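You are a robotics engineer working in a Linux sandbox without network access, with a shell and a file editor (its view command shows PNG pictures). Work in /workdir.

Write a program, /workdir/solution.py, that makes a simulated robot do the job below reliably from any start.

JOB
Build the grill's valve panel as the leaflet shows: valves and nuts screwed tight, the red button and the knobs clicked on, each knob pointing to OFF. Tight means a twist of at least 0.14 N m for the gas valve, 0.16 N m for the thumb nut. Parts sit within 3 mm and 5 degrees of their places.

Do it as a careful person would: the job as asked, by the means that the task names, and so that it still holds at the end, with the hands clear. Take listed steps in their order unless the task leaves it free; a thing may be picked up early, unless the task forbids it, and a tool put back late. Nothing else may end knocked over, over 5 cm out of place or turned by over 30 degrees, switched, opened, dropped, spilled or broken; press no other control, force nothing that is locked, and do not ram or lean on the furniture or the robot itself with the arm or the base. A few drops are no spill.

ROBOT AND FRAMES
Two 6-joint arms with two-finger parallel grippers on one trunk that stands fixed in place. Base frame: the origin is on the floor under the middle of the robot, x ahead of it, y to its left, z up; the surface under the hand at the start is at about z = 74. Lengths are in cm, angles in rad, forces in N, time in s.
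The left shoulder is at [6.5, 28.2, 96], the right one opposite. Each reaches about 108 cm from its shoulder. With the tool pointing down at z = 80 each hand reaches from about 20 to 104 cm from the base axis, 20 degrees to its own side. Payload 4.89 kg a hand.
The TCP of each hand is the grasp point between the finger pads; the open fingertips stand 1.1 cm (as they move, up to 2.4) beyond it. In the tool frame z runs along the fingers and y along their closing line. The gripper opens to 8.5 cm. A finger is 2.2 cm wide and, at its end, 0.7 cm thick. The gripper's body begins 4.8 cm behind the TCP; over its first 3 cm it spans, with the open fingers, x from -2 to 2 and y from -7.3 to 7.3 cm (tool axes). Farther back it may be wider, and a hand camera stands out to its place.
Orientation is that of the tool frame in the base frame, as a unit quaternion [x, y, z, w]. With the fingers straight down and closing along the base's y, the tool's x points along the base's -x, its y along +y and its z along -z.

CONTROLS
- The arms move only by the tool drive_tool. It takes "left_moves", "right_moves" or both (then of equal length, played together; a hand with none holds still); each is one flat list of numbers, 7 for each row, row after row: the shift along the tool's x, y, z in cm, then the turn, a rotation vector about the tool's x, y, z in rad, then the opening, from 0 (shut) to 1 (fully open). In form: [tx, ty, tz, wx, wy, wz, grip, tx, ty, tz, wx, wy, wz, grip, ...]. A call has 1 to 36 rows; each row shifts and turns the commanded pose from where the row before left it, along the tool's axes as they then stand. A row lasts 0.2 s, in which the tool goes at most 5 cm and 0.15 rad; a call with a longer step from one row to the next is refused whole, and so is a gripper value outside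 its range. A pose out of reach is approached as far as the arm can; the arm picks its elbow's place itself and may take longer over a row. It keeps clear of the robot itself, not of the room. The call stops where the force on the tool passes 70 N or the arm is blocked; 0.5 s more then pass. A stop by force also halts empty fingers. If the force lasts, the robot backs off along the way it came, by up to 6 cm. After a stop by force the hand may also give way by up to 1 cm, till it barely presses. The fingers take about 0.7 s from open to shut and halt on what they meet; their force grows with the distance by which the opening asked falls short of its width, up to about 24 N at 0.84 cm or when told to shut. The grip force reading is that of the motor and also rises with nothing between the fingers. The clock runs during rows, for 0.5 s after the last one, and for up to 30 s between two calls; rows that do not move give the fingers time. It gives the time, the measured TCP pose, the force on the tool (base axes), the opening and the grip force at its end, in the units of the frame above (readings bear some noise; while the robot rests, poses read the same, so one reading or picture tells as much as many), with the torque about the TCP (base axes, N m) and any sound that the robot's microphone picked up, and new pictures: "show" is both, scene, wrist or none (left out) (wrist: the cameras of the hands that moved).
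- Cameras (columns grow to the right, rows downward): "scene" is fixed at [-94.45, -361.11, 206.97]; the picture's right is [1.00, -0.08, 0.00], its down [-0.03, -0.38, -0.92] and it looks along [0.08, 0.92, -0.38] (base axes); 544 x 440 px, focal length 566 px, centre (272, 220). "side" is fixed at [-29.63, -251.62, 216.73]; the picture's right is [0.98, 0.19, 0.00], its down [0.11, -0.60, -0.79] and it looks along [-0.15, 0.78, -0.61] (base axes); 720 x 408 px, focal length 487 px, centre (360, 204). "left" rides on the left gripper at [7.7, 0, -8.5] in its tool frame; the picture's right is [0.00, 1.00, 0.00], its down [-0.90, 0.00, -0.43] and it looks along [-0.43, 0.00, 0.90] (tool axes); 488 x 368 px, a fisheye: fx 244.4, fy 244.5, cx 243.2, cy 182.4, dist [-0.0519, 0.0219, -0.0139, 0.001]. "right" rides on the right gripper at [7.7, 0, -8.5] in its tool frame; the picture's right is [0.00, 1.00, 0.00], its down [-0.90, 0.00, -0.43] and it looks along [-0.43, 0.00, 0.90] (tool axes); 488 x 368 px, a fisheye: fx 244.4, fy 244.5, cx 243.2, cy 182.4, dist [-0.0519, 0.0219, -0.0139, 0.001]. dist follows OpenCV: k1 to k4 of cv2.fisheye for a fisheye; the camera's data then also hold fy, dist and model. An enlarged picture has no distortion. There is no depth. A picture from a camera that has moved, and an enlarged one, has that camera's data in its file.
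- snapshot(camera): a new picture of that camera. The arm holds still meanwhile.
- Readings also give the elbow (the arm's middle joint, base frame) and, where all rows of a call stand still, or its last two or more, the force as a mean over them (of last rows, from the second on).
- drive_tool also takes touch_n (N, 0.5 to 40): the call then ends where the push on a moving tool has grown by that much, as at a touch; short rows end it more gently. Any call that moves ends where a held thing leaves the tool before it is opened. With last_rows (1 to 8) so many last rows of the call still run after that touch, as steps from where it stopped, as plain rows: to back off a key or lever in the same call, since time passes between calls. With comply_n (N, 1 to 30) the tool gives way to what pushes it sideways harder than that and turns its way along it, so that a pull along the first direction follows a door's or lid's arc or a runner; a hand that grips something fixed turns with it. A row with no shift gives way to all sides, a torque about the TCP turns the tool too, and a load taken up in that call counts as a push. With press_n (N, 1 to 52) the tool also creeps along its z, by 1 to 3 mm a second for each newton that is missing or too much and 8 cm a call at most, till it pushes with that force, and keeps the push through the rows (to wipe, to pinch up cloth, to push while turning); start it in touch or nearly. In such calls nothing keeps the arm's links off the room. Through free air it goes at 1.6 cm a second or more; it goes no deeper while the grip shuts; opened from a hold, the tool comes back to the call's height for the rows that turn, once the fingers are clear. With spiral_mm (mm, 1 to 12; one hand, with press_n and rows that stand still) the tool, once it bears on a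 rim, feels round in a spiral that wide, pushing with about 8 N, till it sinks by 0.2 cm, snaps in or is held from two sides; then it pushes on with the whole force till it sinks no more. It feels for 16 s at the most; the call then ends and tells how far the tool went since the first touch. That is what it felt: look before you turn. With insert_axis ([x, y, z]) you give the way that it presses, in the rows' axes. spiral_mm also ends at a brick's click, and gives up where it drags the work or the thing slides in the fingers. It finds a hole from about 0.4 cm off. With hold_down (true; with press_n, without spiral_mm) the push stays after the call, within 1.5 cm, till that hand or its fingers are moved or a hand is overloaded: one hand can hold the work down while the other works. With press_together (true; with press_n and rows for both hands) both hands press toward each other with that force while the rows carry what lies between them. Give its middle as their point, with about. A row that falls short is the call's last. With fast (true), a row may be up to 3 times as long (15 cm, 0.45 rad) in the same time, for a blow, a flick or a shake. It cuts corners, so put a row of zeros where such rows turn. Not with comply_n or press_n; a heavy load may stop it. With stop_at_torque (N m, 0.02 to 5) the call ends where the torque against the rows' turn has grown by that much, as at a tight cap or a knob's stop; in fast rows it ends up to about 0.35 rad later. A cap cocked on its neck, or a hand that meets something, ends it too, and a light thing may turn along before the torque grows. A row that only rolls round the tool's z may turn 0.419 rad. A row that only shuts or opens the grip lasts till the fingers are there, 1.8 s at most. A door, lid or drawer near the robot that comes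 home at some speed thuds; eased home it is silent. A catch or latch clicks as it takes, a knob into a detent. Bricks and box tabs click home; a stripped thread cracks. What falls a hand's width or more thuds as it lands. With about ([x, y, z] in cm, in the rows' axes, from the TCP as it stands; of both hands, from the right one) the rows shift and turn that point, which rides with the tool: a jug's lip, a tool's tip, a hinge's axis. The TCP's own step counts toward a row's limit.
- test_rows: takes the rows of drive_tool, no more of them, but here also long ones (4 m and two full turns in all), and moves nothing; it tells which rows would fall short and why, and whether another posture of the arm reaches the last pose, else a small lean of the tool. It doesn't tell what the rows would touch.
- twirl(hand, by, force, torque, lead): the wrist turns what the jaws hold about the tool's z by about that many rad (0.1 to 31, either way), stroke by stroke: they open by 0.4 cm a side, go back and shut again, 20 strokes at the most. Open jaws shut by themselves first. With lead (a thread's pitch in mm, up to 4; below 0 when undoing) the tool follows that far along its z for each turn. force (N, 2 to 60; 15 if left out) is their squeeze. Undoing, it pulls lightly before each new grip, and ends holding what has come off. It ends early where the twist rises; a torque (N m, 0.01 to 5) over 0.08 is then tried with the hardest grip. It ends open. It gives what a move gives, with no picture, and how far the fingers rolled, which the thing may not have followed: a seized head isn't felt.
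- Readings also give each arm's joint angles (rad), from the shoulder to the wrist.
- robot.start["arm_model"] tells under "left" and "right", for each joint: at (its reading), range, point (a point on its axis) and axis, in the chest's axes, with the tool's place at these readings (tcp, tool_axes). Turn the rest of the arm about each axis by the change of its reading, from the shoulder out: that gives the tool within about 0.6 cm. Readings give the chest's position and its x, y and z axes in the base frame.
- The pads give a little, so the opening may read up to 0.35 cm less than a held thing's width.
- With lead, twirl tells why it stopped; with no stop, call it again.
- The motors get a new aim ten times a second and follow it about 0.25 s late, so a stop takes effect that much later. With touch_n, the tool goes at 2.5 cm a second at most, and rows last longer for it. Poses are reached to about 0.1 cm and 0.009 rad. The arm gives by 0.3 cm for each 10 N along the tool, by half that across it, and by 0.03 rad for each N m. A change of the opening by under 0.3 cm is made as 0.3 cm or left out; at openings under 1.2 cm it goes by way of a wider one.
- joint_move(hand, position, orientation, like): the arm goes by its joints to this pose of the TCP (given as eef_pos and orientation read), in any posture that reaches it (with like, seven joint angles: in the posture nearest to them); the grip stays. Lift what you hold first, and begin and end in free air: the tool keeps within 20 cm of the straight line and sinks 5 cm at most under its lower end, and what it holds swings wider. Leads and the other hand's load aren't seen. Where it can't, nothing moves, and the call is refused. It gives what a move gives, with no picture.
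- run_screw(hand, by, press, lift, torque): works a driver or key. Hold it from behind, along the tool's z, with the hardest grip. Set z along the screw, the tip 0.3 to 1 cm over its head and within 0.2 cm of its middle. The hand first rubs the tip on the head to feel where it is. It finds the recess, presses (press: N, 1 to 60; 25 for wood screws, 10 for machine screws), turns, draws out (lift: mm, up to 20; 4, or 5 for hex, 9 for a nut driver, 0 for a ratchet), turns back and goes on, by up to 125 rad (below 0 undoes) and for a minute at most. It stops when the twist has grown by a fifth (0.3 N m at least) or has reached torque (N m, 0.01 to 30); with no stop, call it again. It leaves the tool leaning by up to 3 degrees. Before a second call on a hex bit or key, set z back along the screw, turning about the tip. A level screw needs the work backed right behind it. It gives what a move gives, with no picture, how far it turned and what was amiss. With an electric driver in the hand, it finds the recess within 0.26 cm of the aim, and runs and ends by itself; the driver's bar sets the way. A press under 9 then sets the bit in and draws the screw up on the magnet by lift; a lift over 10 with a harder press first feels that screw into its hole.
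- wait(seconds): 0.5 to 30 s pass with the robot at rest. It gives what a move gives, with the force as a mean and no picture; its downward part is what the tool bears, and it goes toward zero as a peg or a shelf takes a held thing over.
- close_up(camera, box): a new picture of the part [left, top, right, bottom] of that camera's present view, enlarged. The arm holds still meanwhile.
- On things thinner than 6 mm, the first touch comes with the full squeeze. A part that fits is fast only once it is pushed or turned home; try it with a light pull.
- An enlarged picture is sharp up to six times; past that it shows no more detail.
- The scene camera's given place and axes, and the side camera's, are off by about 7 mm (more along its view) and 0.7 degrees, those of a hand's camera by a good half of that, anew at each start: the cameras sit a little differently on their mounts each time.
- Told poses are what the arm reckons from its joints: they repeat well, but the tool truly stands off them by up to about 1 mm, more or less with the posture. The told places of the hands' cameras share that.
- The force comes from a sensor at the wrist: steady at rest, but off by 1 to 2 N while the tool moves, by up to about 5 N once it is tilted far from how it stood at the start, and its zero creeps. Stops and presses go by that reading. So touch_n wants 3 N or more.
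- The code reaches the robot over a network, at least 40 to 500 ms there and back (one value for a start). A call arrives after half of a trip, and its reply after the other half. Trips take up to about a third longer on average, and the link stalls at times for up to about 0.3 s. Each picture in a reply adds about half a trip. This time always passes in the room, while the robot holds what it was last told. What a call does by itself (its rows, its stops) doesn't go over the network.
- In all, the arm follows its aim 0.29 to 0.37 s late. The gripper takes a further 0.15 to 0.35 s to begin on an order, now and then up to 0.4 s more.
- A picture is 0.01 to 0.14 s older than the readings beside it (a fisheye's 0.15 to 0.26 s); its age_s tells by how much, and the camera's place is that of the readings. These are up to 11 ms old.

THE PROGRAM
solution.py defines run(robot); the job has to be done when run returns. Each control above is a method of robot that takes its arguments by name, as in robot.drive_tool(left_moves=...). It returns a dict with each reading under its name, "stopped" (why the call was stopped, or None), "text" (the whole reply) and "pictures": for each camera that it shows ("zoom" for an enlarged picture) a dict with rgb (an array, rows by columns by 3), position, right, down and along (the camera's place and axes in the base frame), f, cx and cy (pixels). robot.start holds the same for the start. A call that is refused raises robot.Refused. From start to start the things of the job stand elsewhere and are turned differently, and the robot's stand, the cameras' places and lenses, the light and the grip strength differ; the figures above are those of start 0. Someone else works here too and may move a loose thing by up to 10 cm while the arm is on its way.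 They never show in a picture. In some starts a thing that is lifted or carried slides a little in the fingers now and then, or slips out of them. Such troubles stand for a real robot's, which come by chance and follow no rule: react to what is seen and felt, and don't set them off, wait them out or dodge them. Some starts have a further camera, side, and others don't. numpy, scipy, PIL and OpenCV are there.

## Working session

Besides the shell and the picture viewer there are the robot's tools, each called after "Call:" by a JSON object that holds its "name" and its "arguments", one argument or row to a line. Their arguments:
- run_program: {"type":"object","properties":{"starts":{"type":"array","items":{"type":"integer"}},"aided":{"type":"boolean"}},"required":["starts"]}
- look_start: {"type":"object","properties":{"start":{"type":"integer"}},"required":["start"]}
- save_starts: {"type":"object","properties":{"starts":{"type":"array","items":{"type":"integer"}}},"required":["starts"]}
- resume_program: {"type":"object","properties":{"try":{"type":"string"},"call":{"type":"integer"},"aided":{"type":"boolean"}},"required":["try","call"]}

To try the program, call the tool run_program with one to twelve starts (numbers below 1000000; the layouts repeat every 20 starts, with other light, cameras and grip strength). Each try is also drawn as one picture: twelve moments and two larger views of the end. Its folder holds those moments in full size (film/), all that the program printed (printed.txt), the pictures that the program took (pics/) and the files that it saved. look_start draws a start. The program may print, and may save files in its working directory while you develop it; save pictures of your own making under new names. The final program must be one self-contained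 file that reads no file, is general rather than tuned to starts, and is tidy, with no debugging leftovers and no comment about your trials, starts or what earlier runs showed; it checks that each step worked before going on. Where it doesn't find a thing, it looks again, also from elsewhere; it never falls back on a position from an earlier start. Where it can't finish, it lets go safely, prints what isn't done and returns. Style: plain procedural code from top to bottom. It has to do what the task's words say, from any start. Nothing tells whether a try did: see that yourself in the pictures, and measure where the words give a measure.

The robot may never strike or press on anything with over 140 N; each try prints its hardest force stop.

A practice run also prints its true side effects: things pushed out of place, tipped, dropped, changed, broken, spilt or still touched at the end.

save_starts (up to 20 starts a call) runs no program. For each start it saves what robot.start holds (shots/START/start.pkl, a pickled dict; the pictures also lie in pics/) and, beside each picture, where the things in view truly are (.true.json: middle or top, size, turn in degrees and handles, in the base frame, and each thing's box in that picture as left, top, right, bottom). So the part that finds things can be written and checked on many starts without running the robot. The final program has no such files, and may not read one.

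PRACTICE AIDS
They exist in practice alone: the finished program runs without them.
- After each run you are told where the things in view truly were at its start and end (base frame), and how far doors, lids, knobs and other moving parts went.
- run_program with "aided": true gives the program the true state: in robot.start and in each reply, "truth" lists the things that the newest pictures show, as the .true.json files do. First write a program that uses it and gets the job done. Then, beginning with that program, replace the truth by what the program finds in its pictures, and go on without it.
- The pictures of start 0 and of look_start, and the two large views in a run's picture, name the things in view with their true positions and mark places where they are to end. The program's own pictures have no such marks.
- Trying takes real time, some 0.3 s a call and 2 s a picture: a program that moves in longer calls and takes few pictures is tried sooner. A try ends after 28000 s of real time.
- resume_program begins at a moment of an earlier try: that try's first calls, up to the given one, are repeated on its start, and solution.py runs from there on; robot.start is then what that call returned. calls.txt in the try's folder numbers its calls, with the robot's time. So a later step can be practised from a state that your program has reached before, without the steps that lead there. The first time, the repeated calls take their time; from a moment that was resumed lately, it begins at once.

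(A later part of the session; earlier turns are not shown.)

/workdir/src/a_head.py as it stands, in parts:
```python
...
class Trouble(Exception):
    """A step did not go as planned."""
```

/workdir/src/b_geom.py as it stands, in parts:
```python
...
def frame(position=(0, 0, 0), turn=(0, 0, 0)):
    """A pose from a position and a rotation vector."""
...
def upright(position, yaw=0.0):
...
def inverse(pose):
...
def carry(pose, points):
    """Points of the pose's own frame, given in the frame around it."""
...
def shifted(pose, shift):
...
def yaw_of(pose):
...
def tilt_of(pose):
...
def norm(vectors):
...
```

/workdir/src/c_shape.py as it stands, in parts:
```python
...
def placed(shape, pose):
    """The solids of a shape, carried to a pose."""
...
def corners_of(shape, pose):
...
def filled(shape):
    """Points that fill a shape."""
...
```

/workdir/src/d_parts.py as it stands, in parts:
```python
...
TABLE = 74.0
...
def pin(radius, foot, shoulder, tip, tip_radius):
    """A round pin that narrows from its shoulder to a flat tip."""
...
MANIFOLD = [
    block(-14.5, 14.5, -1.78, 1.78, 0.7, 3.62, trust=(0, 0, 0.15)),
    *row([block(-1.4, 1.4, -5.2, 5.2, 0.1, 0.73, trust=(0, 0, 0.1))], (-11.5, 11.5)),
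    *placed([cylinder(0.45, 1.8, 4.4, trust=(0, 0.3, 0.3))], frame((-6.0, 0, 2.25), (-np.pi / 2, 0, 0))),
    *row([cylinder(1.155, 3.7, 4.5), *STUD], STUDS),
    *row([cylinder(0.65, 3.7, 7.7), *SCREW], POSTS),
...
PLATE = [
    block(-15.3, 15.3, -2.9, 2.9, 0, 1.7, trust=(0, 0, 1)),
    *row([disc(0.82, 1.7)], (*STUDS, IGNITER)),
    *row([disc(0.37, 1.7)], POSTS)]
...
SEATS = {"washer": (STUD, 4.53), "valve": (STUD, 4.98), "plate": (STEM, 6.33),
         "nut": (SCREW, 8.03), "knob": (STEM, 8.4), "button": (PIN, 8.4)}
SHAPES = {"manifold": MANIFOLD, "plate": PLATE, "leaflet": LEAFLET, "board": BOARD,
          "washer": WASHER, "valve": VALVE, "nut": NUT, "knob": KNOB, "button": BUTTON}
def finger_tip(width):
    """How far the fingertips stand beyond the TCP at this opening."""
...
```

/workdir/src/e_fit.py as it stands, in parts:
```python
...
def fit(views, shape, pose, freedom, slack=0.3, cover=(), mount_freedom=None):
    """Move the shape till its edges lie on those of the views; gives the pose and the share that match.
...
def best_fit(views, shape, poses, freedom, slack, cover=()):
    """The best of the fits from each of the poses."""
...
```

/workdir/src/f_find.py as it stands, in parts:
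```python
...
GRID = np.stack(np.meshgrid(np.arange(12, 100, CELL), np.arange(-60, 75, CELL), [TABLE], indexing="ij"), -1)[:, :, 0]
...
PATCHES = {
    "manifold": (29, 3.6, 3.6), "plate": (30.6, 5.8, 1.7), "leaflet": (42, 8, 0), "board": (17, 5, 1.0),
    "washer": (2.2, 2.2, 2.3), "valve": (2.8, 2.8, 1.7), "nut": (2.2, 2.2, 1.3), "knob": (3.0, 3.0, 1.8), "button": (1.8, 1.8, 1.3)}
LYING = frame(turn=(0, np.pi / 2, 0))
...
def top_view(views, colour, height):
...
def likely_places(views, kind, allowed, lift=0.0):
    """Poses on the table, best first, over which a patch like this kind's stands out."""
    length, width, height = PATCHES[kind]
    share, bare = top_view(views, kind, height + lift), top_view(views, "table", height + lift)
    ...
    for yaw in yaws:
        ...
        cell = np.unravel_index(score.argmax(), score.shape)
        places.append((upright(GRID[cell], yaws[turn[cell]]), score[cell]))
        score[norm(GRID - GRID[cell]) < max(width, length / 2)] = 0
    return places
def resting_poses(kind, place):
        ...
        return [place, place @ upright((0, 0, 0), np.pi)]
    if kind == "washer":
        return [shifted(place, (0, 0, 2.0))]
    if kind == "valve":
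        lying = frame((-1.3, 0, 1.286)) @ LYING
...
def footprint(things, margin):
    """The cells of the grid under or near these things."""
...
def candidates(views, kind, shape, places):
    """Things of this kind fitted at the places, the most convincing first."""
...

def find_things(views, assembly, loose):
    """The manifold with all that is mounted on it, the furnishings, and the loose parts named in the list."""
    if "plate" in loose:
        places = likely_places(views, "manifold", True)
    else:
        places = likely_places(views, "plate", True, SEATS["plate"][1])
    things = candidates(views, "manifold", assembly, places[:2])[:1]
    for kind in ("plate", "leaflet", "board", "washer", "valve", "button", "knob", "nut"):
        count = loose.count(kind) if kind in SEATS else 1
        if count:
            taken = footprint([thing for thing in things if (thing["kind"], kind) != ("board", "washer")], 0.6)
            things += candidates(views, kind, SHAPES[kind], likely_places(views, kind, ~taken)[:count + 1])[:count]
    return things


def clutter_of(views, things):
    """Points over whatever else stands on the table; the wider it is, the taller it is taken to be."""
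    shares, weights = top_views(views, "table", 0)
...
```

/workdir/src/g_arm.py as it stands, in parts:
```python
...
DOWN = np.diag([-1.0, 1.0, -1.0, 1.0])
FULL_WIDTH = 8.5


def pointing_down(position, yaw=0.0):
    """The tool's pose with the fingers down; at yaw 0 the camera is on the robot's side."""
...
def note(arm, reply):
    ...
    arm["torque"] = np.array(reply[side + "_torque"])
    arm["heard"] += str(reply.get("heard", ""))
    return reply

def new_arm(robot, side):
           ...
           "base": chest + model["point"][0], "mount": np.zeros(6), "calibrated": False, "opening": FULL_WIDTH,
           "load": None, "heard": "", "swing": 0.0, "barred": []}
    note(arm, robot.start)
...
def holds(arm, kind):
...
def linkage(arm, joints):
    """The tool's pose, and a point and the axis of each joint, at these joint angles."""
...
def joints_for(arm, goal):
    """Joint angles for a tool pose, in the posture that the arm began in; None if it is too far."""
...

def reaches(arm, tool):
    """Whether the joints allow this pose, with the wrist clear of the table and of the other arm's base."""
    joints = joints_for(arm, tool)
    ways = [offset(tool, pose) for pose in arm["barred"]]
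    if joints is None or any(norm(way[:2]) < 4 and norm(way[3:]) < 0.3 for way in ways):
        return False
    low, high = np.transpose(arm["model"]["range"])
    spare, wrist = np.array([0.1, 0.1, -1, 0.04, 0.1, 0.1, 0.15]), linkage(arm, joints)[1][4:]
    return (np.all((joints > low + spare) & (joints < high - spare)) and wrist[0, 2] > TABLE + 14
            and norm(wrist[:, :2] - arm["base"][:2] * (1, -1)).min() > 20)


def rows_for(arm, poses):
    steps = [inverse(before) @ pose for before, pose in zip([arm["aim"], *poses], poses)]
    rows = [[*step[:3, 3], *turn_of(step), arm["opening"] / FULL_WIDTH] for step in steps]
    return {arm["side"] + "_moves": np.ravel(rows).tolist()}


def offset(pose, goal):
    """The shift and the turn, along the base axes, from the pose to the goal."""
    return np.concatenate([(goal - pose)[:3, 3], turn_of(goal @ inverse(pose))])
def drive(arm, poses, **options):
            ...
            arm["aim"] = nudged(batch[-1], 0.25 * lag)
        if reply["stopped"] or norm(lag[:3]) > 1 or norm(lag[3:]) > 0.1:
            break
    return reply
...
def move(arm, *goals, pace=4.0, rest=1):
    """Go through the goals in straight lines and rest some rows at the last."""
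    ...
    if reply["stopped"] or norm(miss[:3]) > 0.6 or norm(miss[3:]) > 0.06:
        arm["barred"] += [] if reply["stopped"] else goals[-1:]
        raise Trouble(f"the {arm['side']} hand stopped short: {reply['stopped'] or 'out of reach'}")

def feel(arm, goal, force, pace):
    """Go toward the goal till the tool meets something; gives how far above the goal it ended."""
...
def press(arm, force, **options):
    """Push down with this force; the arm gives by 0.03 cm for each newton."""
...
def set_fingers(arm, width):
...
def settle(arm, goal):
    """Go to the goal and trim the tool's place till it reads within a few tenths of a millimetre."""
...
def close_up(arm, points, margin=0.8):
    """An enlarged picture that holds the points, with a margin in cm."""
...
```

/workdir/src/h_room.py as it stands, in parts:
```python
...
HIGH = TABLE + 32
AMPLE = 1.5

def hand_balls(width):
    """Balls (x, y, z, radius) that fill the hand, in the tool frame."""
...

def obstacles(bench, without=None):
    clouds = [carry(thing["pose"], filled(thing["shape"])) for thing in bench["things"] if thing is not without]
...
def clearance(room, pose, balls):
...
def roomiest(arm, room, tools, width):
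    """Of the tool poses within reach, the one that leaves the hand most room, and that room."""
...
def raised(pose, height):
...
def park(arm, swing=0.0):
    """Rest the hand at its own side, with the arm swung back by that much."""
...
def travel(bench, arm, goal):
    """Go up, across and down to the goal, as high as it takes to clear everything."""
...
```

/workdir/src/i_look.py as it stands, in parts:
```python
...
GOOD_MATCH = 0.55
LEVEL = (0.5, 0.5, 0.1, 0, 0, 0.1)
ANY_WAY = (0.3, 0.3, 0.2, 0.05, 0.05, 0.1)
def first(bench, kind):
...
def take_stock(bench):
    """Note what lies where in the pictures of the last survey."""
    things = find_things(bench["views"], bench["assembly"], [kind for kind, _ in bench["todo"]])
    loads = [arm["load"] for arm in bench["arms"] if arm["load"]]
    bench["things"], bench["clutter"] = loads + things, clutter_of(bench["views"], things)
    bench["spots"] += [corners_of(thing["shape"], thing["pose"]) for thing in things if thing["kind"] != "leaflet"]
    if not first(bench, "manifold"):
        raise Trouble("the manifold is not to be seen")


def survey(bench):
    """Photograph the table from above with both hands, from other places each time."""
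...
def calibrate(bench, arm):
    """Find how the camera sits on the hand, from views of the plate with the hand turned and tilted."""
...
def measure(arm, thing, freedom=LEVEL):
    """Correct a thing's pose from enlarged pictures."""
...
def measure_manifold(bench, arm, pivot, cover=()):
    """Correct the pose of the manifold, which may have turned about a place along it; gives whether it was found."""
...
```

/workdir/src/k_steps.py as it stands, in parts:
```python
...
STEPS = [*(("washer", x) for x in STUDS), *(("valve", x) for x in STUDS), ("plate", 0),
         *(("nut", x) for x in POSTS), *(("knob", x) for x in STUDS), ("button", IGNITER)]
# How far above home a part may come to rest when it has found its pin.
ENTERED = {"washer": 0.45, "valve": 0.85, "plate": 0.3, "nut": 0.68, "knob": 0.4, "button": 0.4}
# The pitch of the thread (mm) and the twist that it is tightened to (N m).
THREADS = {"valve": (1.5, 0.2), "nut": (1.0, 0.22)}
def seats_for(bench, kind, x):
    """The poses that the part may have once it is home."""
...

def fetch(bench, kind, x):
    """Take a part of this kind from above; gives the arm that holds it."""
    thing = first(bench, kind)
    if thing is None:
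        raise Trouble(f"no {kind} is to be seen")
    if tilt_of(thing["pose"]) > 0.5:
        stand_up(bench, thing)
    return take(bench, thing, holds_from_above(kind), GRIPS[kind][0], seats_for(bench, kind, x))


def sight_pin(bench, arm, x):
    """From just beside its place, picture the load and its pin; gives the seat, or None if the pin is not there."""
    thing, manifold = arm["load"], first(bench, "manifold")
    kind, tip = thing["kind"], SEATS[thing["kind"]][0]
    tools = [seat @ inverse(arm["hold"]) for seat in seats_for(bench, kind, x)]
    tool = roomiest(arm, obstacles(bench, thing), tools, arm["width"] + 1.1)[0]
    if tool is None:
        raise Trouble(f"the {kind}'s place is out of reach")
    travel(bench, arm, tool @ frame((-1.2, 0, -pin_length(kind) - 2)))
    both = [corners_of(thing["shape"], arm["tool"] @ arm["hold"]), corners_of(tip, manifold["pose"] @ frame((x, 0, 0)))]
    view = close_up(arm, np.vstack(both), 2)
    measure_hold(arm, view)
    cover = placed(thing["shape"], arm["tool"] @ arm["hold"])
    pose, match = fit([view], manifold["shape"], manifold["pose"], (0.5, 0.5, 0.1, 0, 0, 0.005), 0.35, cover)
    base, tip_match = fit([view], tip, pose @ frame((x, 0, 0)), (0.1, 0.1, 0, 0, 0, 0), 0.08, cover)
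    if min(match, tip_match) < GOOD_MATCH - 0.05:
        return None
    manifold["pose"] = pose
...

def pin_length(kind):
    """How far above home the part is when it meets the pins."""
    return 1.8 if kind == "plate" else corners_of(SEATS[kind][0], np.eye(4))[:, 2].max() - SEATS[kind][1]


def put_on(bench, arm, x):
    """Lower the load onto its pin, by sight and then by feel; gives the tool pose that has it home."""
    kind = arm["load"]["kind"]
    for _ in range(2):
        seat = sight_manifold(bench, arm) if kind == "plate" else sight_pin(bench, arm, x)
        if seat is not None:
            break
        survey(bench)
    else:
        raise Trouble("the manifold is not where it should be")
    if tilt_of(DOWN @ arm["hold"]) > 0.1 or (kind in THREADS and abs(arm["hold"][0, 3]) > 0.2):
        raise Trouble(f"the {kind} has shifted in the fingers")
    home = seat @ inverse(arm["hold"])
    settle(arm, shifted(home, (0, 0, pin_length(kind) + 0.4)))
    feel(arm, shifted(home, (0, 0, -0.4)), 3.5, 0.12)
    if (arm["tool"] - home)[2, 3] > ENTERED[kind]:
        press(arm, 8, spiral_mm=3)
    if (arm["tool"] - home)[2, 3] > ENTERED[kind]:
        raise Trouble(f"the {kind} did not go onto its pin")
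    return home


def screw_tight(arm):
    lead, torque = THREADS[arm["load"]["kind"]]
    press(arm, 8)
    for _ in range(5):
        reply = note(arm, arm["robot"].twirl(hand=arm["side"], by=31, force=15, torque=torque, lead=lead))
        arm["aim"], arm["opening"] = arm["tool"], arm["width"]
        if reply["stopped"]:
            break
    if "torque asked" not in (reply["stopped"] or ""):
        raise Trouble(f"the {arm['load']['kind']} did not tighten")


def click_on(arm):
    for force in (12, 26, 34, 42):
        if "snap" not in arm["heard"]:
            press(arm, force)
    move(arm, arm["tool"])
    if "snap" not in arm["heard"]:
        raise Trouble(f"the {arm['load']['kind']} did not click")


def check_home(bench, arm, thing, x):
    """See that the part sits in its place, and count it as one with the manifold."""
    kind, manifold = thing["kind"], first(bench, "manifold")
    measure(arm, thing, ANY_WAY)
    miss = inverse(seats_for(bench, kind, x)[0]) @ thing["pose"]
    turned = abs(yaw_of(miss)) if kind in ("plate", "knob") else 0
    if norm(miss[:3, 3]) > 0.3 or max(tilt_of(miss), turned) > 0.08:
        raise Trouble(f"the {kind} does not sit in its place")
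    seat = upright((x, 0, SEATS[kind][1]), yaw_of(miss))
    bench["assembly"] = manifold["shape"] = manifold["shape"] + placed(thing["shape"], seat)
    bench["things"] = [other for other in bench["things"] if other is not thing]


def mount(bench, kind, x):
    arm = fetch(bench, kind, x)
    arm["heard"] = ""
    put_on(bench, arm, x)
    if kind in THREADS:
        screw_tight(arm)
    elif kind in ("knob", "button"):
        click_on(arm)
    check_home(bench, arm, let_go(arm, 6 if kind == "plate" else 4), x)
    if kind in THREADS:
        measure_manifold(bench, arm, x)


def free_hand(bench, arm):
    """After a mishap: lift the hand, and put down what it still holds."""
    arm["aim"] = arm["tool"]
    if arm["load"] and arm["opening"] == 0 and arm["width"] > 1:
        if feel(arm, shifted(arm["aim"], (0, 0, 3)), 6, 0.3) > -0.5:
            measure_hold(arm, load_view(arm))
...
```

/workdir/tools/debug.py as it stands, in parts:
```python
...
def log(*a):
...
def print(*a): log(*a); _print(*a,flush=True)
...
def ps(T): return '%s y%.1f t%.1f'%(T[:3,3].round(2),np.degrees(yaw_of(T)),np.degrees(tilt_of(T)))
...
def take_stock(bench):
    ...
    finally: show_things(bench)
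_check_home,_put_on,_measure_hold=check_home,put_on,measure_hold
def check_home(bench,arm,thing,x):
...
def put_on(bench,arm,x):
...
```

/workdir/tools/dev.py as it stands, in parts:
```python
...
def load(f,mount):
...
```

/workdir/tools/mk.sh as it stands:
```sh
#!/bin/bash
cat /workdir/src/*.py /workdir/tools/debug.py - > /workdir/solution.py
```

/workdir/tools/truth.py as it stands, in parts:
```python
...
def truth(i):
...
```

```bash
cd /workdir && cp -r src /tmp/src_017 && python3 - <<'E'
import re
def sub(path, old, new):
    s=open(path).read(); assert s.count(old)==1,(path,old,s.count(old)); open(path,'w').write(s.replace(old,new))
g='src/g_arm.py'
s=open(g).read()
a=s.index('def reaches('); b=s.index('def rows_for(')
s=s[:a]+'''def reaches(arm, tool):
    """Whether the joints allow this pose, clear of the table, the upper arm, the stand and the other arm's base."""
    joints = joints_for(arm, tool)
    ways = [offset(tool, pose) for pose in arm["barred"]]
    if joints is None or any(norm(way[:2]) < 4 and norm(way[3:]) < 0.3 for way in ways):
        return False
    low, high = np.transpose(arm["model"]["range"])
    spare = np.array([0.1, 0.1, -1, 0.12, 0.1, 0.1, 0.15])
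    _, points, axes = linkage(arm, joints)
    shoulder, upper_arm, wrist = points[1], np.cross(axes[3], np.cross(points[3] - points[1], axes[3])), points[4:]
    balls = hand_balls(FULL_WIDTH)
    middles, radii = carry(tool, balls[:, :3]), balls[:, 3:]
    return (np.all((joints > low + spare) & (joints < high - spare))
            and wrist[0, 2] > TABLE + 14
            and np.all(norm(middles[:, None] - np.linspace(shoulder, shoulder + upper_arm, 12)) - radii > 8.6)
            and np.all(np.any((middles - radii)[:, ::2] > STAND, 1))
            and norm(wrist[:, :2] - arm["base"][:2] * (1, -1)).min() > 21)


'''+s[b:]
s=s.replace('''FULL_WIDTH = 8.5
''','''FULL_WIDTH = 8.5
# The front and the top of the beam that carries the arms, with a margin.
STAND = (17.0, 84.0)
''')
s=s.replace('''        if reply["stopped"] or norm(lag[:3]) > 1 or norm(lag[3:]) > 0.1:
''','''        if "out of reach" in reply["text"] and not reply["stopped"] and norm(lag[:3]) > 0.3:
            arm["barred"].append(batch[-1])
        if reply["stopped"] or norm(lag[:3]) > 1 or norm(lag[3:]) > 0.1:
''')
s=s.replace('''        arm["barred"] += [] if reply["stopped"] else goals[-1:]
''','')
open(g,'w').write(s)
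# hand_balls moves next to the finger shape
h=open('src/h_room.py').read(); a=h.index('def hand_balls'); b=h.index('def obstacles')
balls=h[a:b]; open('src/h_room.py','w').write(h[:a]+h[b:])
d=open('src/d_parts.py').read(); open('src/d_parts.py','w').write(d+balls)
E
cat > src/j_hand.py <<'E'
# ---------------------------------------------------------------------------
# Taking things up and setting them down
# ---------------------------------------------------------------------------

# An upright part: the width between the fingers, and the height of their tips on the part.
GRIPS = {"washer": (2.28, -0.2), "valve": (2.57, 0.7), "plate": (5.8, 0.3),
         "nut": (2.38, 0.3), "knob": (2.98, 0.7), "button": (1.89, 0.25)}
# A part on its side: the width between the fingers, and where along its axis they aim.
SIDE_GRIPS = {"valve": (2.97, 1.55), "nut": (2.38, 1.4), "knob": (2.98, 1.85), "button": (1.89, 1.3)}
LEEWAY = 1.4
# The hand's leans; the first has the camera low, and ends with it high when it has turned a part upright.
LEANS = (-0.57, -0.3, 0.0, 0.3, 0.57)


def lies_on_side(thing):
    return tilt_of(thing["pose"]) > 0.8


def grip_width(thing):
    return (SIDE_GRIPS if lies_on_side(thing) else GRIPS)[thing["kind"]][0]


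def aimed_at(point, floor, yaw, lean, width):
    """The tool pose that aims at the point and has the lowest corners of the fingertips at the floor."""
    depth = (point[2] - floor - 1.1 * abs(np.sin(lean))) / np.cos(lean)
    return upright(point, yaw) @ frame(turn=(0, lean, 0)) @ pointing_down((0, 0, finger_tip(width) - depth))


def upright_grips(kind, leans=(0.0,)):
    """Tool poses, in the part's frame, that hold an upright part."""
    width, tips = GRIPS[kind]
    yaws = {"plate": [0, np.pi], "valve": np.pi / 6 + np.arange(6) * np.pi / 3}.get(kind, np.arange(24) * np.pi / 12)
    return [aimed_at((0, 0, tips + 1.2), tips, yaw, lean, width) for yaw in yaws for lean in leans]


def side_grips(thing):
    """Tool poses, in the part's frame, that hold a part on its side; with the first it can be stood up."""
    pose, (width, along) = thing["pose"], SIDE_GRIPS[thing["kind"]]
    point, yaw = carry(pose, (0, 0, along)), np.arctan2(*-pose[1::-1, 2])
    return [inverse(pose) @ aimed_at(point, lowest(thing) + 0.28, yaw + turn, lean, width)
            for turn in (0, np.pi) for lean in LEANS]


def lowest(thing):
    return corners_of(thing["shape"], thing["pose"])[:, 2].min()


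def plan_hold(bench, thing, grips, places=None, arms=None):
    """The arm and the tool pose with the most room to take the thing, and that room; it has to reach a place too."""
    room, plans = obstacles(bench, thing), []
    spots = [thing["pose"], *(places or [])[:1]]
    for arm in arms or bench["arms"]:
        usable = [grip for grip in grips if places is None or any(reaches(arm, place @ grip) for place in places)]
        tool, gap = roomiest(arm, room, [thing["pose"] @ grip for grip in usable], grip_width(thing) + LEEWAY)
        stretch = max(norm(spot[:2, 3] - arm["base"][:2]) for spot in spots)
        plans.append((gap - 0.01 * stretch, arm, tool, gap))
    return max(plans, key=lambda plan: plan[0])[1:]


def grasp(bench, thing, grips, places=None):
    """Look closely at the thing and grip it; gives the arm that holds it."""
    kind, width = thing["kind"], grip_width(thing)
    arm, tool, _ = plan_hold(bench, thing, grips, places)
    if tool is None:
        raise Trouble(f"the {kind} is out of reach")
    arm["opening"] = FULL_WIDTH if kind == "plate" else width + 3
    travel(bench, arm, shifted(tool, (0, 0, 10 if kind == "plate" else 6.5)))
    measure(arm, thing)
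    arm, tool, _ = plan_hold(bench, thing, grips, places, [arm])
    if tool is None:
        raise Trouble(f"the {kind} is out of reach")
    arm["opening"] = width + LEEWAY
    move(arm, raised(tool, arm["aim"][2, 3]), rest=2)
    settle(arm, shifted(tool, (0, 0, 3)))
    if feel(arm, tool, 6, 0.5) > 0.25:
        raise Trouble(f"the fingers met something on their way to the {kind}")
    set_fingers(arm, 0)
    if abs(arm["width"] - width) > 0.35:
        raise Trouble(f"the fingers did not get the {kind}")
    arm["load"], arm["hold"] = thing, inverse(arm["tool"]) @ thing["pose"]
    return arm


def take(bench, thing, grips, places=None):
    """Grip the thing and lift it; gives the arm that holds it."""
    arm = grasp(bench, thing, grips, places)
    move(arm, shifted(arm["aim"], (0, 0, 3)), pace=1.5)
    return arm


def let_go(arm, rise=4.0):
    """Open the fingers and draw them up; gives the thing that they held, at the pose where it was left."""
    thing, arm["load"] = arm["load"], None
    thing["pose"] = arm["tool"] @ arm["hold"]
    set_fingers(arm, arm["width"] + 1.1)
    move(arm, shifted(arm["aim"], (0, 0, rise)), pace=2, rest=2)
    return thing


def measure_hold(arm, view):
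    """Correct how the load sits in the hand."""
    thing, before = arm["load"], arm["tool"] @ arm["hold"]
    pose, match = fit([view], thing["shape"], before, ANY_WAY, 0.25)
    if match < GOOD_MATCH + 0.1:
        slides = [arm["tool"] @ frame((x, 0, z)) @ arm["hold"] @ frame(turn=inverse(arm["hold"])[:3, 1] * tip)
                  for x in (-0.5, 0, 0.5) for z in (0, 0.6) for tip in (-0.2, 0, 0.2)]
        pose, match = best_fit([view], thing["shape"], slides, ANY_WAY, 0.25)
    if match < GOOD_MATCH:
        raise Trouble(f"the {thing['kind']} is not to be seen between the fingers")
    if tilt_of(inverse(before) @ pose) < {"plate": 0, "washer": 0.1}.get(thing["kind"], 0.05):
        before[:3, 3] = pose[:3, 3]
        pose = fit([view], thing["shape"], before, LEVEL, 0.1)[0]
    arm["hold"] = inverse(arm["tool"]) @ pose


def load_view(arm):
    """An enlarged picture of what the hand holds."""
    if holds(arm, "plate"):
        return close_up(arm, carry(arm["tool"], [(x, y, 0.5) for x in (-7, 9) for y in (-3, 3)]))
    return close_up(arm, corners_of(arm["load"]["shape"], arm["tool"] @ arm["hold"]))


def free_place(bench, arm, resting, next_grip):
    """A pose for the load on the bare table, near the hand, with room for the present grip and the next."""
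    thing, balls = arm["load"], hand_balls(arm["width"] + 1.7)
    room, area = obstacles(bench, thing), cv2.convexHull(np.vstack(bench["spots"])[:, :2].astype(np.float32))
    body, grips = np.pad(filled(thing["shape"])[::5], ((0, 0), (0, 1))), [inverse(arm["hold"]), next_grip]
    spots = [spot for spot in GRID[::8, ::8].reshape(-1, 3) if cv2.pointPolygonTest(area, tuple(spot[:2]), True) > 0]
    for spot in sorted(spots, key=lambda spot: norm(spot - arm["tool"][:3, 3])):
        places = [upright(spot, yaw) @ resting for yaw in np.arange(12) * np.pi / 6]
        for place in sorted(places, key=lambda place: norm(offset(arm["tool"], place @ grips[0])[3:])):
            tools = [place @ grip for grip in grips]
            if (clearance(room, place, body) > (1 if holds(arm, "plate") else 3.5)
                    and all(clearance(room, tool, balls) > AMPLE for tool in tools)
                    and all(reaches(arm, shifted(tool, shift)) for tool in tools
                            for shift in ((0, 0, -0.5), (-1.5, 0, -0.5), (0, 0, 10)))):
                return place
    raise Trouble(f"there is no room to set the {thing['kind']} down")


def set_down(bench, arm, resting, next_grip):
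    """Put the load on a free place of the table, resting in the given way."""
    place = free_place(bench, arm, resting, next_grip)
    travel(bench, arm, shifted(place @ inverse(arm["hold"]), (0, 0, 2)))
    measure_hold(arm, load_view(arm))
    tool = place @ inverse(arm["hold"])
    move(arm, shifted(tool, (0, 0, 0.8)), pace=1.5)
    feel(arm, shifted(tool, (0, 0, -0.5)), 3, 0.2)
    let_go(arm, 6)["pose"][2, 3] = place[2, 3]


def make_room(bench, thing, wanted, grips, least, places=None):
    """If the wanted grips leave the hand less room than that, carry the thing into the open with any of the grips."""
    if plan_hold(bench, thing, wanted, places)[2] < min(least, plan_hold(bench, thing, grips)[2] - 0.2):
        arm = take(bench, thing, grips)
        set_down(bench, arm, shifted(thing["pose"], (*-thing["pose"][:2, 3], -lowest(thing))), wanted[0])


def stand_up(bench, thing):
    """Set a part that lies on its side on its underside."""
    make_room(bench, thing, side_grips(thing)[:1], side_grips(thing), 0.8)
    arm = take(bench, thing, side_grips(thing)[:1])
    set_down(bench, arm, np.eye(4), upright_grips(thing["kind"])[0])


E
grep -n "holds_from_above\|free_place\|set_down\|take(" src/k_steps.py
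```

```text
27:    return take(bench, thing, holds_from_above(kind), GRIPS[kind][0], seats_for(bench, kind, x))
144:            grips = [inverse(arm["hold"]), holds_from_above(arm["load"]["kind"])[0]]
145:            set_down(bench, arm, free_place(bench, arm, np.eye(4), grips))
```

```bash
cd /workdir && python3 - <<'E'
def sub(path, old, new):
    s=open(path).read(); assert s.count(old)==1,(path,old,s.count(old)); open(path,'w').write(s.replace(old,new))
g='src/g_arm.py'
sub(g,'''    arm["heard"] += str(reply.get("heard", ""))
''','''    if arm["load"] and "snap" in str(reply.get("heard")):
        arm["load"]["clicked"] = True
''')
sub(g,'''"load": None, "heard": "", "swing"''','''"load": None, "swing"''')
sub(g,'''        if "out of reach" in reply["text"] and not''','''        if arm["load"] and (arm["width"] < 1 or "left the tool" in (reply["stopped"] or "")):
            lost, arm["load"] = arm["load"], None
            raise Trouble(f"the {lost['kind']} slipped out of the fingers")
        if "out of reach" in reply["text"] and not''')
f='src/f_find.py'
sub(f,'''"washer": (2.2, 2.2, 2.3), "valve": (2.8, 2.8, 1.7), "nut": (2.2, 2.2, 1.3), "knob": (3.0, 3.0, 1.8), "button": (1.8, 1.8, 1.3)}''',
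'''"washer": (2.2, 2.2, 0.3), "valve": (2.8, 2.8, 1.7), "nut": (2.2, 2.2, 1.3), "knob": (3.0, 3.0, 1.8),
    "button": (1.8, 1.8, 1.3)}''')
sub(f,'''places.append((upright(GRID[cell], yaws[turn[cell]]), score[cell]))''','''places.append((upright(GRID[cell] + (0, 0, lift), yaws[turn[cell]]), score[cell]))''')
sub(f,'''    if kind == "washer":
        return [shifted(place, (0, 0, 2.0))]
''','')
s=open(f).read(); a=s.index('def find_things'); b=s.index('def clutter_of')
s=s[:a]+'''def find_things(views, assembly, loose):
    """The manifold with all that is mounted on it, the furnishings, and the loose parts named in the list."""
    places = likely_places(views, "manifold", True)
    if "plate" not in loose:
        lift = SEATS["plate"][1]
        places = [(shifted(place, (0, 0, -lift)), score) for place, score in likely_places(views, "plate", True, lift)]
    things = candidates(views, "manifold", assembly, places[:2])[:1]
    for kind in ("plate", "leaflet", "board", "washer", "valve", "button", "knob", "nut"):
        count = loose.count(kind) if kind in SEATS else 1
        if count:
            taken = footprint([thing for thing in things if (thing["kind"], kind) != ("board", "washer")], 0.6)
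            places = likely_places(views, kind, ~taken, 2.0 if kind == "washer" else 0)
            things += candidates(views, kind, SHAPES[kind], places[:count + 1])[:count]
    return things


'''+s[b:]
open(f,'w').write(s)
i='src/i_look.py'
sub(i,'''    things = find_things(bench["views"], bench["assembly"], [kind for kind, _ in bench["todo"]])
    loads = [arm["load"] for arm in bench["arms"] if arm["load"]]
''','''    assembly, todo = bench["assembly"], bench["todo"]
    if bench["on_pin"]:
        (kind, x), todo = todo[0], todo[1:]
        assembly = assembly + placed(SHAPES[kind], frame((x, 0, SEATS[kind][1])))
    things = find_things(bench["views"], assembly, [kind for kind, _ in todo])
    loads = [arm["load"] for arm in bench["arms"] if arm["load"]]
''')
sub(i,'''    if not first(bench, "manifold"):
        raise Trouble("the manifold is not to be seen")
''','''    if not first(bench, "manifold"):
        bench["on_pin"] = None
        raise Trouble("the manifold is not to be seen")
    first(bench, "manifold")["shape"] = bench["assembly"]
''')
k='src/k_steps.py'
sub(k,'''ENTERED = {"washer": 0.45, "valve": 0.85, "plate": 0.3, "nut": 0.68, "knob": 0.4, "button": 0.4}''',
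'''ENTERED = {"washer": 0.55, "valve": 1.0, "plate": 0.35, "nut": 0.9, "knob": 0.6, "button": 0.55}''')
s=open(k).read(); a=s.index('def fetch'); b=s.index('def sight_pin')
s=s[:a]+'''def fetch(bench, kind, x):
    """Take a part of this kind from above; gives the arm that holds it."""
    things = [thing for thing in bench["things"] if thing["kind"] == kind]
    if not things:
        raise Trouble(f"no {kind} is to be seen")
    thing, seats = things[bench["failures"] // 2 % len(things)], seats_for(bench, kind, x)
    if lies_on_side(thing):
        stand_up(bench, thing)
    make_room(bench, thing, upright_grips(kind), upright_grips(kind, LEANS), 0.1, seats)
    return take(bench, thing, upright_grips(kind), seats)


def grasp_on_pin(bench, x):
    """Grip the part that was left on its pin; gives the arm that holds it."""
    thing, bench["on_pin"] = bench["on_pin"], None
    kind, seat = thing["kind"], seats_for(bench, thing["kind"], x)[0]
    _, width, height = PATCHES[kind]
    colour = top_view(bench["views"], kind, SEATS[kind][1] + height)
    if colour[norm((GRID - seat[:3, 3])[..., :2]) < width / 2].mean() < 0.15:
        raise Trouble(f"the {kind} is not on its pin")
    thing["pose"] = upright((*seat[:2, 3], thing["pose"][2, 3]), yaw_of(seat if kind == "plate" else thing["pose"]))
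    arm = grasp(bench, thing, upright_grips(kind))
    bench["on_pin"] = thing
    return arm


'''+s[b:]
a=s.index('    home = seat @ inverse(arm["hold"])\n'); b=s.index('def screw_tight')
s=s[:a]+'''    home, bench["on_pin"] = seat @ inverse(arm["hold"]), arm["load"]
    settle(arm, shifted(home, (0, 0, pin_length(kind) + 0.4)))
    feel(arm, shifted(home, (0, 0, -0.4)), 3.5, 0.12)
    for options in ({}, {"spiral_mm": 3}):
        if (arm["tool"] - home)[2, 3] > ENTERED[kind]:
            press(arm, 7, **options)
    if (arm["tool"] - home)[2, 3] > ENTERED[kind]:
        bench["on_pin"] = None
        raise Trouble(f"the {kind} did not go onto its pin")
    return home


'''+s[b:]
a=s.index('def click_on')
s=s[:a]+'''def click_on(arm):
    thing = arm["load"]
    for force in (12, 26, 34, 42):
        if not thing.get("clicked"):
            press(arm, force)
    move(arm, arm["tool"])
    if not thing.get("clicked"):
        raise Trouble(f"the {thing['kind']} did not click")


def check_home(bench, arm, thing, x):
    """See that the part sits in its place, and count it as one with the manifold."""
    kind, manifold = thing["kind"], first(bench, "manifold")
    measure(arm, thing, ANY_WAY)
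    measure_manifold(bench, arm, x, placed(thing["shape"], thing["pose"]))
    miss = inverse(seats_for(bench, kind, x)[0]) @ thing["pose"]
    turned = abs(yaw_of(miss)) if kind in ("plate", "knob") else 0
    if norm(miss[:3, 3]) > 0.3 or max(tilt_of(miss), turned) > 0.08:
        raise Trouble(f"the {kind} does not sit in its place")
    seat = upright((x, 0, SEATS[kind][1]), yaw_of(miss))
    bench["assembly"] = manifold["shape"] = manifold["shape"] + placed(thing["shape"], seat)
    bench["things"], bench["on_pin"] = [other for other in bench["things"] if other is not thing], None


def mount(bench, kind, x):
    """Do one step of the leaflet, or finish it if its part was left on the pin."""
    arm = grasp_on_pin(bench, x) if bench["on_pin"] else fetch(bench, kind, x)
    if kind in ("washer", "plate") or not bench["on_pin"]:
        put_on(bench, arm, x)
    if kind in THREADS:
        screw_tight(arm)
    elif kind in ("knob", "button"):
        click_on(arm)
    check_home(bench, arm, let_go(arm, 6 if kind == "plate" else 4), x)


def free_hand(bench, arm):
    """Put down what the hand still holds, and lift it."""
    arm["aim"], thing = arm["tool"], arm["load"]
    if thing and thing is bench["on_pin"]:
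        let_go(arm)
    elif thing:
        move(arm, shifted(arm["aim"], (0, 0, 3)), pace=1.5)
        measure_hold(arm, load_view(arm))
        set_down(bench, arm, np.eye(4), upright_grips(thing["kind"])[0])
    move(arm, raised(arm["aim"], HIGH))
    arm["opening"] = FULL_WIDTH


def run(robot):
    arms = [new_arm(robot, side) for side in ("left", "right")]
    work({"arms": arms, "todo": list(STEPS), "assembly": MANIFOLD, "things": [], "spots": [], "surveys": 0,
          "on_pin": None, "failures": 0}, robot)


def work(bench, robot):
    arms = bench["arms"]
    while bench["todo"] and bench["failures"] < 7:
        try:
            if bench["failures"]:
                for arm in arms:
                    free_hand(bench, arm)
            if bench["failures"] or not bench["surveys"]:
                survey(bench)
            if not all(arm["calibrated"] for arm in arms):
                for arm in arms[::-1]:
                    if not arm["calibrated"]:
                        calibrate(bench, arm)
                take_stock(bench)
            mount(bench, *bench["todo"][0])
            bench["todo"], bench["failures"] = bench["todo"][1:], 0
        except (Trouble, robot.Refused) as trouble:
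            print(f"Trying again: {trouble}.")
            bench["failures"] += 1
    for arm in arms:
        try:
            free_hand(bench, arm)
            park(arm, arm["swing"])
        except (Trouble, robot.Refused) as trouble:
            print(f"Could not clear the {arm['side']} hand: {trouble}.")
    print("Not done:", ", ".join(kind for kind, _ in bench["todo"])) if bench["todo"] else print("The panel is built.")


'''
open(k,'w').write(s)
E
grep -n "heard" src/*.py tools/debug.py
```

```text
src/g_arm.py:24:    if arm["load"] and "snap" in str(reply.get("heard")):
```

```bash
cd /workdir && python3 - <<'E'
def sub(path, old, new):
    s=open(path).read(); assert s.count(old)==1,(path,old,s.count(old)); open(path,'w').write(s.replace(old,new))
j='src/j_hand.py'
sub(j,'''    arm["load"], arm["hold"] = thing, inverse(arm["tool"]) @ thing["pose"]
''','''    arm["load"], arm["hold"] = thing, inverse(arm["tool"]) @ thing["pose"]
    thing["resting"] = shifted(thing["pose"], (*-thing["pose"][:2, 3], -lowest(thing)))
''')
sub(j,'''    """Correct how the load sits in the hand."""''','''    """Correct how the load sits in the hand; gives whether the view shows it."""''')
sub(j,'''        raise Trouble(f"the {thing['kind']} is not to be seen between the fingers")
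''','''        return False
''')
sub(j,'''    arm["hold"] = inverse(arm["tool"]) @ pose

''','''    arm["hold"] = inverse(arm["tool"]) @ pose
    return True

''')
sub(j,'''    measure_hold(arm, load_view(arm))
    tool = place @ inverse(arm["hold"])
    move(arm, shifted(tool, (0, 0, 0.8)), pace=1.5)
''','''    seen = measure_hold(arm, load_view(arm))
    tool = place @ inverse(arm["hold"])
    move(arm, shifted(tool, (0, 0, 0.8 if seen else 2)), pace=1.5)
''')
sub(j,'''        set_down(bench, arm, shifted(thing["pose"], (*-thing["pose"][:2, 3], -lowest(thing))), wanted[0])
''','''        set_down(bench, arm, thing["resting"], wanted[0])
''')
k='src/k_steps.py'
s=open(k).read(); a=s.index('def grasp_on_pin'); b=s.index('def screw_tight')
s=s[:a]+'''def pin_length(kind):
    """How far above home the part is when it meets the pins."""
    return 1.8 if kind == "plate" else corners_of(SEATS[kind][0], np.eye(4))[:, 2].max() - SEATS[kind][1]


def sight_pin(bench, arm, x):
    """From just beside its place, picture the load and its pin; gives the seat, or None if the pin is not there."""
    thing, manifold = arm["load"], first(bench, "manifold")
    kind, tip = thing["kind"], SEATS[thing["kind"]][0]
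    tools = [seat @ inverse(arm["hold"]) for seat in seats_for(bench, kind, x)]
    tool = roomiest(arm, obstacles(bench, thing), tools, arm["width"] + 1.1)[0]
    if tool is None:
        raise Trouble(f"the {kind}'s place is out of reach")
    travel(bench, arm, tool @ frame((-1.2, 0, -pin_length(kind) - 2)))
    both = [corners_of(thing["shape"], arm["tool"] @ arm["hold"]), corners_of(tip, manifold["pose"] @ frame((x, 0, 0)))]
    view = close_up(arm, np.vstack(both), 2)
    check_hold(arm, view)
    cover = placed(thing["shape"], arm["tool"] @ arm["hold"])
    pose, match = fit([view], manifold["shape"], manifold["pose"], (0.5, 0.5, 0.1, 0, 0, 0.005), 0.35, cover)
    base, tip_match = fit([view], tip, pose @ frame((x, 0, 0)), (0.1, 0.1, 0, 0, 0, 0), 0.08, cover)
    if min(match, tip_match) < GOOD_MATCH - 0.05:
        return None
    manifold["pose"] = pose
    return upright(carry(base, (0, 0, SEATS[kind][1])), yaw_of(pose if kind == "knob" else arm["tool"] @ arm["hold"]))


def sight_manifold(bench, arm):
    """From beside the manifold, picture it and the plate; gives the seat, or None if the manifold is not there."""
    seat = seats_for(bench, "plate", 0)[0]
    toward_robot = -np.sign(seat[0, 1]) * seat[:3, 1]
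    travel(bench, arm, shifted(seat @ inverse(arm["hold"]), 9 * toward_robot + (0, 0, 5)))
    check_hold(arm, load_view(arm))
    if not measure_manifold(bench, arm, 0, placed(PLATE, arm["tool"] @ arm["hold"])):
        return None
    seat = seats_for(bench, "plate", 0)[0]
    move(arm, shifted(seat @ inverse(arm["hold"]), (0, 0, 5)))
    return seat


def check_hold(arm, view):
    kind = arm["load"]["kind"]
    if not measure_hold(arm, view):
        raise Trouble(f"the {kind} is not to be seen between the fingers")
    if tilt_of(DOWN @ arm["hold"]) > 0.1 or (kind in THREADS and abs(arm["hold"][0, 3]) > 0.2):
        raise Trouble(f"the {kind} has shifted in the fingers")


def bring_to_pin(bench, kind, x):
    """Fetch a part and hold it just over its pin; gives the arm, and the tool pose that has the part home."""
    arm = fetch(bench, kind, x)
    for _ in range(2):
        seat = sight_manifold(bench, arm) if kind == "plate" else sight_pin(bench, arm, x)
        if seat is not None:
            home = seat @ inverse(arm["hold"])
            settle(arm, shifted(home, (0, 0, pin_length(kind) + 0.4)))
            return arm, home
        survey(bench)
    raise Trouble("the manifold is not where it should be")


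def grasp_on_pin(bench, kind, x):
    """Grip the part that was left on its pin; gives the arm, and the tool pose that has the part home."""
    thing, bench["on_pin"] = bench["on_pin"], None
    seat, (_, width, height) = seats_for(bench, kind, x)[0], PATCHES[kind]
    colour = top_view(bench["views"], kind, SEATS[kind][1] + height)
    if colour[norm((GRID - seat[:3, 3])[..., :2]) < width / 2].mean() < 0.15:
        raise Trouble(f"the {kind} is not on its pin")
    thing["pose"] = upright(seat[:3, 3], yaw_of(seat if kind == "plate" else thing["pose"]))
    arm = grasp(bench, thing, upright_grips(kind))
    home = upright((*thing["pose"][:2, 3], seat[2, 3]), yaw_of(seat if kind == "knob" else thing["pose"]))
    return arm, home @ inverse(arm["hold"])


def lower_onto_pin(bench, arm, home):
    """Lower the load by feel; if it stays on top of the pin, press, and then feel round for the hole."""
    bench["on_pin"], kind = arm["load"], arm["load"]["kind"]
    move(arm, raised(home, arm["aim"][2, 3]))
    feel(arm, shifted(home, (0, 0, -0.4)), 3.5, 0.12)
    for options in ({}, {"spiral_mm": 3}):
        if (arm["tool"] - home)[2, 3] > ENTERED[kind]:
            press(arm, 7, **options)
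    if (arm["tool"] - home)[2, 3] > ENTERED[kind]:
        bench["on_pin"] = None
        raise Trouble(f"the {kind} did not go onto its pin")


'''+s[b:]
open(k,'w').write(s)
sub(k,'''    arm = grasp_on_pin(bench, x) if bench["on_pin"] else fetch(bench, kind, x)
    if kind in ("washer", "plate") or not bench["on_pin"]:
        put_on(bench, arm, x)
''','''    arm, home = grasp_on_pin(bench, kind, x) if bench["on_pin"] else bring_to_pin(bench, kind, x)
    lower_onto_pin(bench, arm, home)
''')
sub(k,'''    move(arm, raised(home, arm["aim"][2, 3]))
''','')
sub(k,'''        set_down(bench, arm, np.eye(4), upright_grips(thing["kind"])[0])
''','''        resting = np.eye(4) if tilt_of(DOWN @ arm["hold"]) < 1.2 else thing["resting"]
        set_down(bench, arm, resting, inverse(arm["hold"]))
    elif arm["opening"] == 0:
        set_fingers(arm, arm["width"] + 1.1)
''')
d='tools/debug.py'
s=open(d).read(); a=s.index('_check_home,_put_on')
s=s[:a]+'''_check_home,_lower,_measure_hold,_measure_manifold=check_home,lower_onto_pin,measure_hold,measure_manifold
def check_home(bench,arm,thing,x):
    try: _check_home(bench,arm,thing,x)
    finally: log('>> seat',thing['kind'],ps(inverse(seats_for(bench,thing['kind'],x)[0])@thing['pose']))
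def lower_onto_pin(bench,arm,home):
    _lower(bench,arm,home); log('>> gap',arm['load']['kind'],'%.2f'%(arm['tool']-home)[2,3])
def measure_hold(arm,view):
    h=arm['hold']; r=_measure_hold(arm,view); log('>> hold',arm['load']['kind'],arm['side'],ps(DOWN@arm['hold']),'slid',(arm['hold']-h)[:3,3].round(2)); return r
def measure_manifold(bench,arm,*a):
    p=first(bench,'manifold')['pose']; r=_measure_manifold(bench,arm,*a); d=offset(p,first(bench,'manifold')['pose']); log('>> manifold',r,d[:3].round(2),np.degrees(d[5]).round(1)); return r
'''
open(d,'w').write(s)
E
sed -n '/^def mount/,/^def run/p' src/k_steps.py
cat > /tmp/t.py <<'E'
exec(open('/workdir/tools/dev.py').read())
import re
class R: pass
# offline: can each part of each layout be planned?
lay=None;L={}
for l in open('/workdir/view/truth.txt'):
    if l.startswith('=='): lay=int(l.split()[1]); L[lay]=[]
    else:
        m=re.match(r'\s+([a-z ]+) \[(.*?)\] \[(.*?)\] (\S+) (\S+)',l)
        if m: L[lay].append((m[1],np.array(eval(m[2])),float(m[4])))
K={'control knob':'knob','fascia plate':'plate','gas manifold':'manifold','gas valve':'valve','peg board':'board','sealing washer':'washer','spark button':'button','thumb nut':'nut','leaflet':'leaflet'}
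r=R(); r.start=pickle.load(open('/workdir/shots/6/start.pkl','rb'))
for lay in L:
    things=[]
    for n,p,y in L[lay]:
        if n not in K: continue
        k=K[n]; T=upright((*p[:2],76 if k=='washer' else 74),np.radians(y))
        if k=='board': T=T@upright((0,0,0),np.pi/2)
        if k=='valve': T=T@frame((-2.4,0,1.286))@LYING
        things.append(dict(kind=k,shape=SHAPES[k],pose=T))
    bench=dict(arms=[new_arm(r,s) for s in('left','right')],things=things,clutter=np.zeros((0,3)))
    o=[]
    for t in things:
        k=t['kind']
        if k=='valve':
            g=plan_hold(bench,t,side_grips(t)[:1])[2]
            if g<0.8: o.append('%s %s %.1f/%.1f'%(k,t['pose'][:2,3].round(),g,plan_hold(bench,t,side_grips(t))[2]))
        elif k in SEATS:
            g=plan_hold(bench,t,upright_grips(k),seats_for(bench,k,0))[2]
            if g<0.3: o.append('%s %s %.1f/%.1f'%(k,t['pose'][:2,3].round(),g,plan_hold(bench,t,upright_grips(k,LEANS))[2]))
    print(lay,o,flush=True)
E
time python3 /tmp/t.py
```

```text
def mount(bench, kind, x):
    """Do one step of the leaflet, or finish it if its part was left on the pin."""
    arm, home = grasp_on_pin(bench, kind, x) if bench["on_pin"] else bring_to_pin(bench, kind, x)
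    lower_onto_pin(bench, arm, home)
    if kind in THREADS:
        screw_tight(arm)
    elif kind in ("knob", "button"):
        click_on(arm)
    check_home(bench, arm, let_go(arm, 6 if kind == "plate" else 4), x)


def free_hand(bench, arm):
    """Put down what the hand still holds, and lift it."""
    arm["aim"], thing = arm["tool"], arm["load"]
    if thing and thing is bench["on_pin"]:
        let_go(arm)
    elif thing:
        move(arm, shifted(arm["aim"], (0, 0, 3)), pace=1.5)
        measure_hold(arm, load_view(arm))
        resting = np.eye(4) if tilt_of(DOWN @ arm["hold"]) < 1.2 else thing["resting"]
        set_down(bench, arm, resting, inverse(arm["hold"]))
    elif arm["opening"] == 0:
        set_fingers(arm, arm["width"] + 1.1)
    move(arm, raised(arm["aim"], HIGH))
    arm["opening"] = FULL_WIDTH


def run(robot):
0 ['valve [43. 32.] -inf/1.5']
1 ['valve [47. 38.] -inf/1.5', 'valve [35. 34.] -inf/1.5', 'valve [56. 41.] -0.9/1.5', 'washer [63. 19.] -0.7/1.0']
2 ['nut [ 60. -23.] -1.0/1.5']
3 []
4 ['valve [56. 22.] -0.5/-0.5', 'valve [59. 36.] -1.7/1.5']
5 ['nut [ 71. -19.] 0.0/1.5']
6 ['valve [55. 30.] -1.8/1.5', 'valve [31. 41.] -inf/1.5']
7 ['washer [52. 20.] -0.8/1.0', 'nut [ 59. -28.] -0.7/1.5']
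8 ['valve [53. 40.] -inf/1.5', 'button [69.  6.] -1.4/-0.2']
9 ['valve [62. 24.] -1.4/1.5', 'valve [53. 33.] 0.2/1.5', 'nut [ 65. -30.] -2.2/1.5']
10 ['knob [ 54. -23.] -0.9/0.1', 'valve [58. 26.] -1.6/1.5']
11 ['washer [71. 29.] -0.6/0.9']
12 []
13 ['knob [69. -7.] -0.9/0.2']
14 ['valve [62. 21.] 0.3/1.5']
15 ['nut [ 57. -29.] -0.8/0.9']
16 ['valve [69.  5.] -5.5/1.4', 'valve [58. 26.] -inf/1.5']
17 ['washer [57. 22.] -0.2/1.0']
18 ['valve [43. 32.] -inf/1.5', 'valve [67. 26.] 0.2/1.5', 'nut [ 62. -13.] -1.9/-0.3']
19 ['button [ 69. -16.] -3.4/-0.7']
real	0m25.896s
user	0m45.046s
sys	0m0.478s
```

```bash
cd /workdir && cat > /tmp/t.py <<'E'
exec(open('/workdir/tools/dev.py').read())
for f in sorted(glob.glob('/workdir/runs/01[57]_*/state_00_*.pkl')):
    bench=pickle.load(open(f,'rb')); o=[]
    for a in bench['arms']: a['barred']=[]; a.setdefault('base',a['chest']+a['model']['point'][0])
    for t in bench['things']:
        k=t['kind']
        if k=='valve' and lies_on_side(t):
            g=plan_hold(bench,t,side_grips(t)[:1])[2]
            if g<0.8: o.append('%s %s %.1f/%.1f'%(k,t['pose'][:2,3].round(),g,plan_hold(bench,t,side_grips(t))[2]))
        elif k in SEATS:
            g=plan_hold(bench,t,upright_grips(k),seats_for(bench,k,0))[2]
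            if g<0.8: o.append('%s %s %.1f/%.1f'%(k,t['pose'][:2,3].round(),g,plan_hold(bench,t,upright_grips(k,LEANS))[2]))
    print(f.split('/')[3],o,flush=True)
E
time python3 /tmp/t.py
```

```text
015_start1 ['valve [40. 35.] -0.1/1.5']
015_start2 ['valve [33. 24.] -inf/1.5']
015_start4 []
017_start10 ['valve [28. 19.] -inf/1.5']
017_start11 ['valve [45. 17.] 0.5/0.8']
017_start12 ['valve [55. 42.] -inf/1.5']
017_start13 []
017_start14 []
017_start2 ['valve [33. 24.] -inf/1.5']
017_start3 ['valve [54. 25.] -inf/1.5']
017_start5 ['valve [41. 36.] -0.9/1.5']
017_start6 ['valve [35. 44.] -inf/1.5', 'valve [30. 33.] -inf/1.5']
017_start7 []
017_start8 ['valve [39. 28.] -0.1/1.5']
017_start9 ['plate [31.  2.] 0.3/0.7', 'valve [56. 30.] 0.2/1.5']
real	0m19.482s
user	0m35.241s
sys	0m0.200s
```

```bash
cd /workdir && tools/mk.sh <<'E'

_ch=check_home; FORCED=set()
def check_home(bench,arm,thing,x):
    if abs(arm['robot'].start['left_eef_pos'][0]-65.31)<0.02 and thing['kind'] not in FORCED:
        FORCED.add(thing['kind']); raise Trouble('forced')
    _ch(bench,arm,thing,x)
_gop=grasp_on_pin
def grasp_on_pin(bench,kind,x):
    for k,xx in [(kind,x)]+[s for s in bench['todo'][1:2] if s[0]==kind]:
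        seat,(_,width,height)=seats_for(bench,k,xx)[0],PATCHES[k]
        log('>> colour',k,xx,top_view(bench["views"],k,SEATS[k][1]+height)[norm((GRID-seat[:3,3])[...,:2])<width/2].mean())
    return _gop(bench,kind,x)
E
python3 -m pyflakes solution.py 2>/dev/null | head; python3 -c "import solution"
```

```text
(no output)
```

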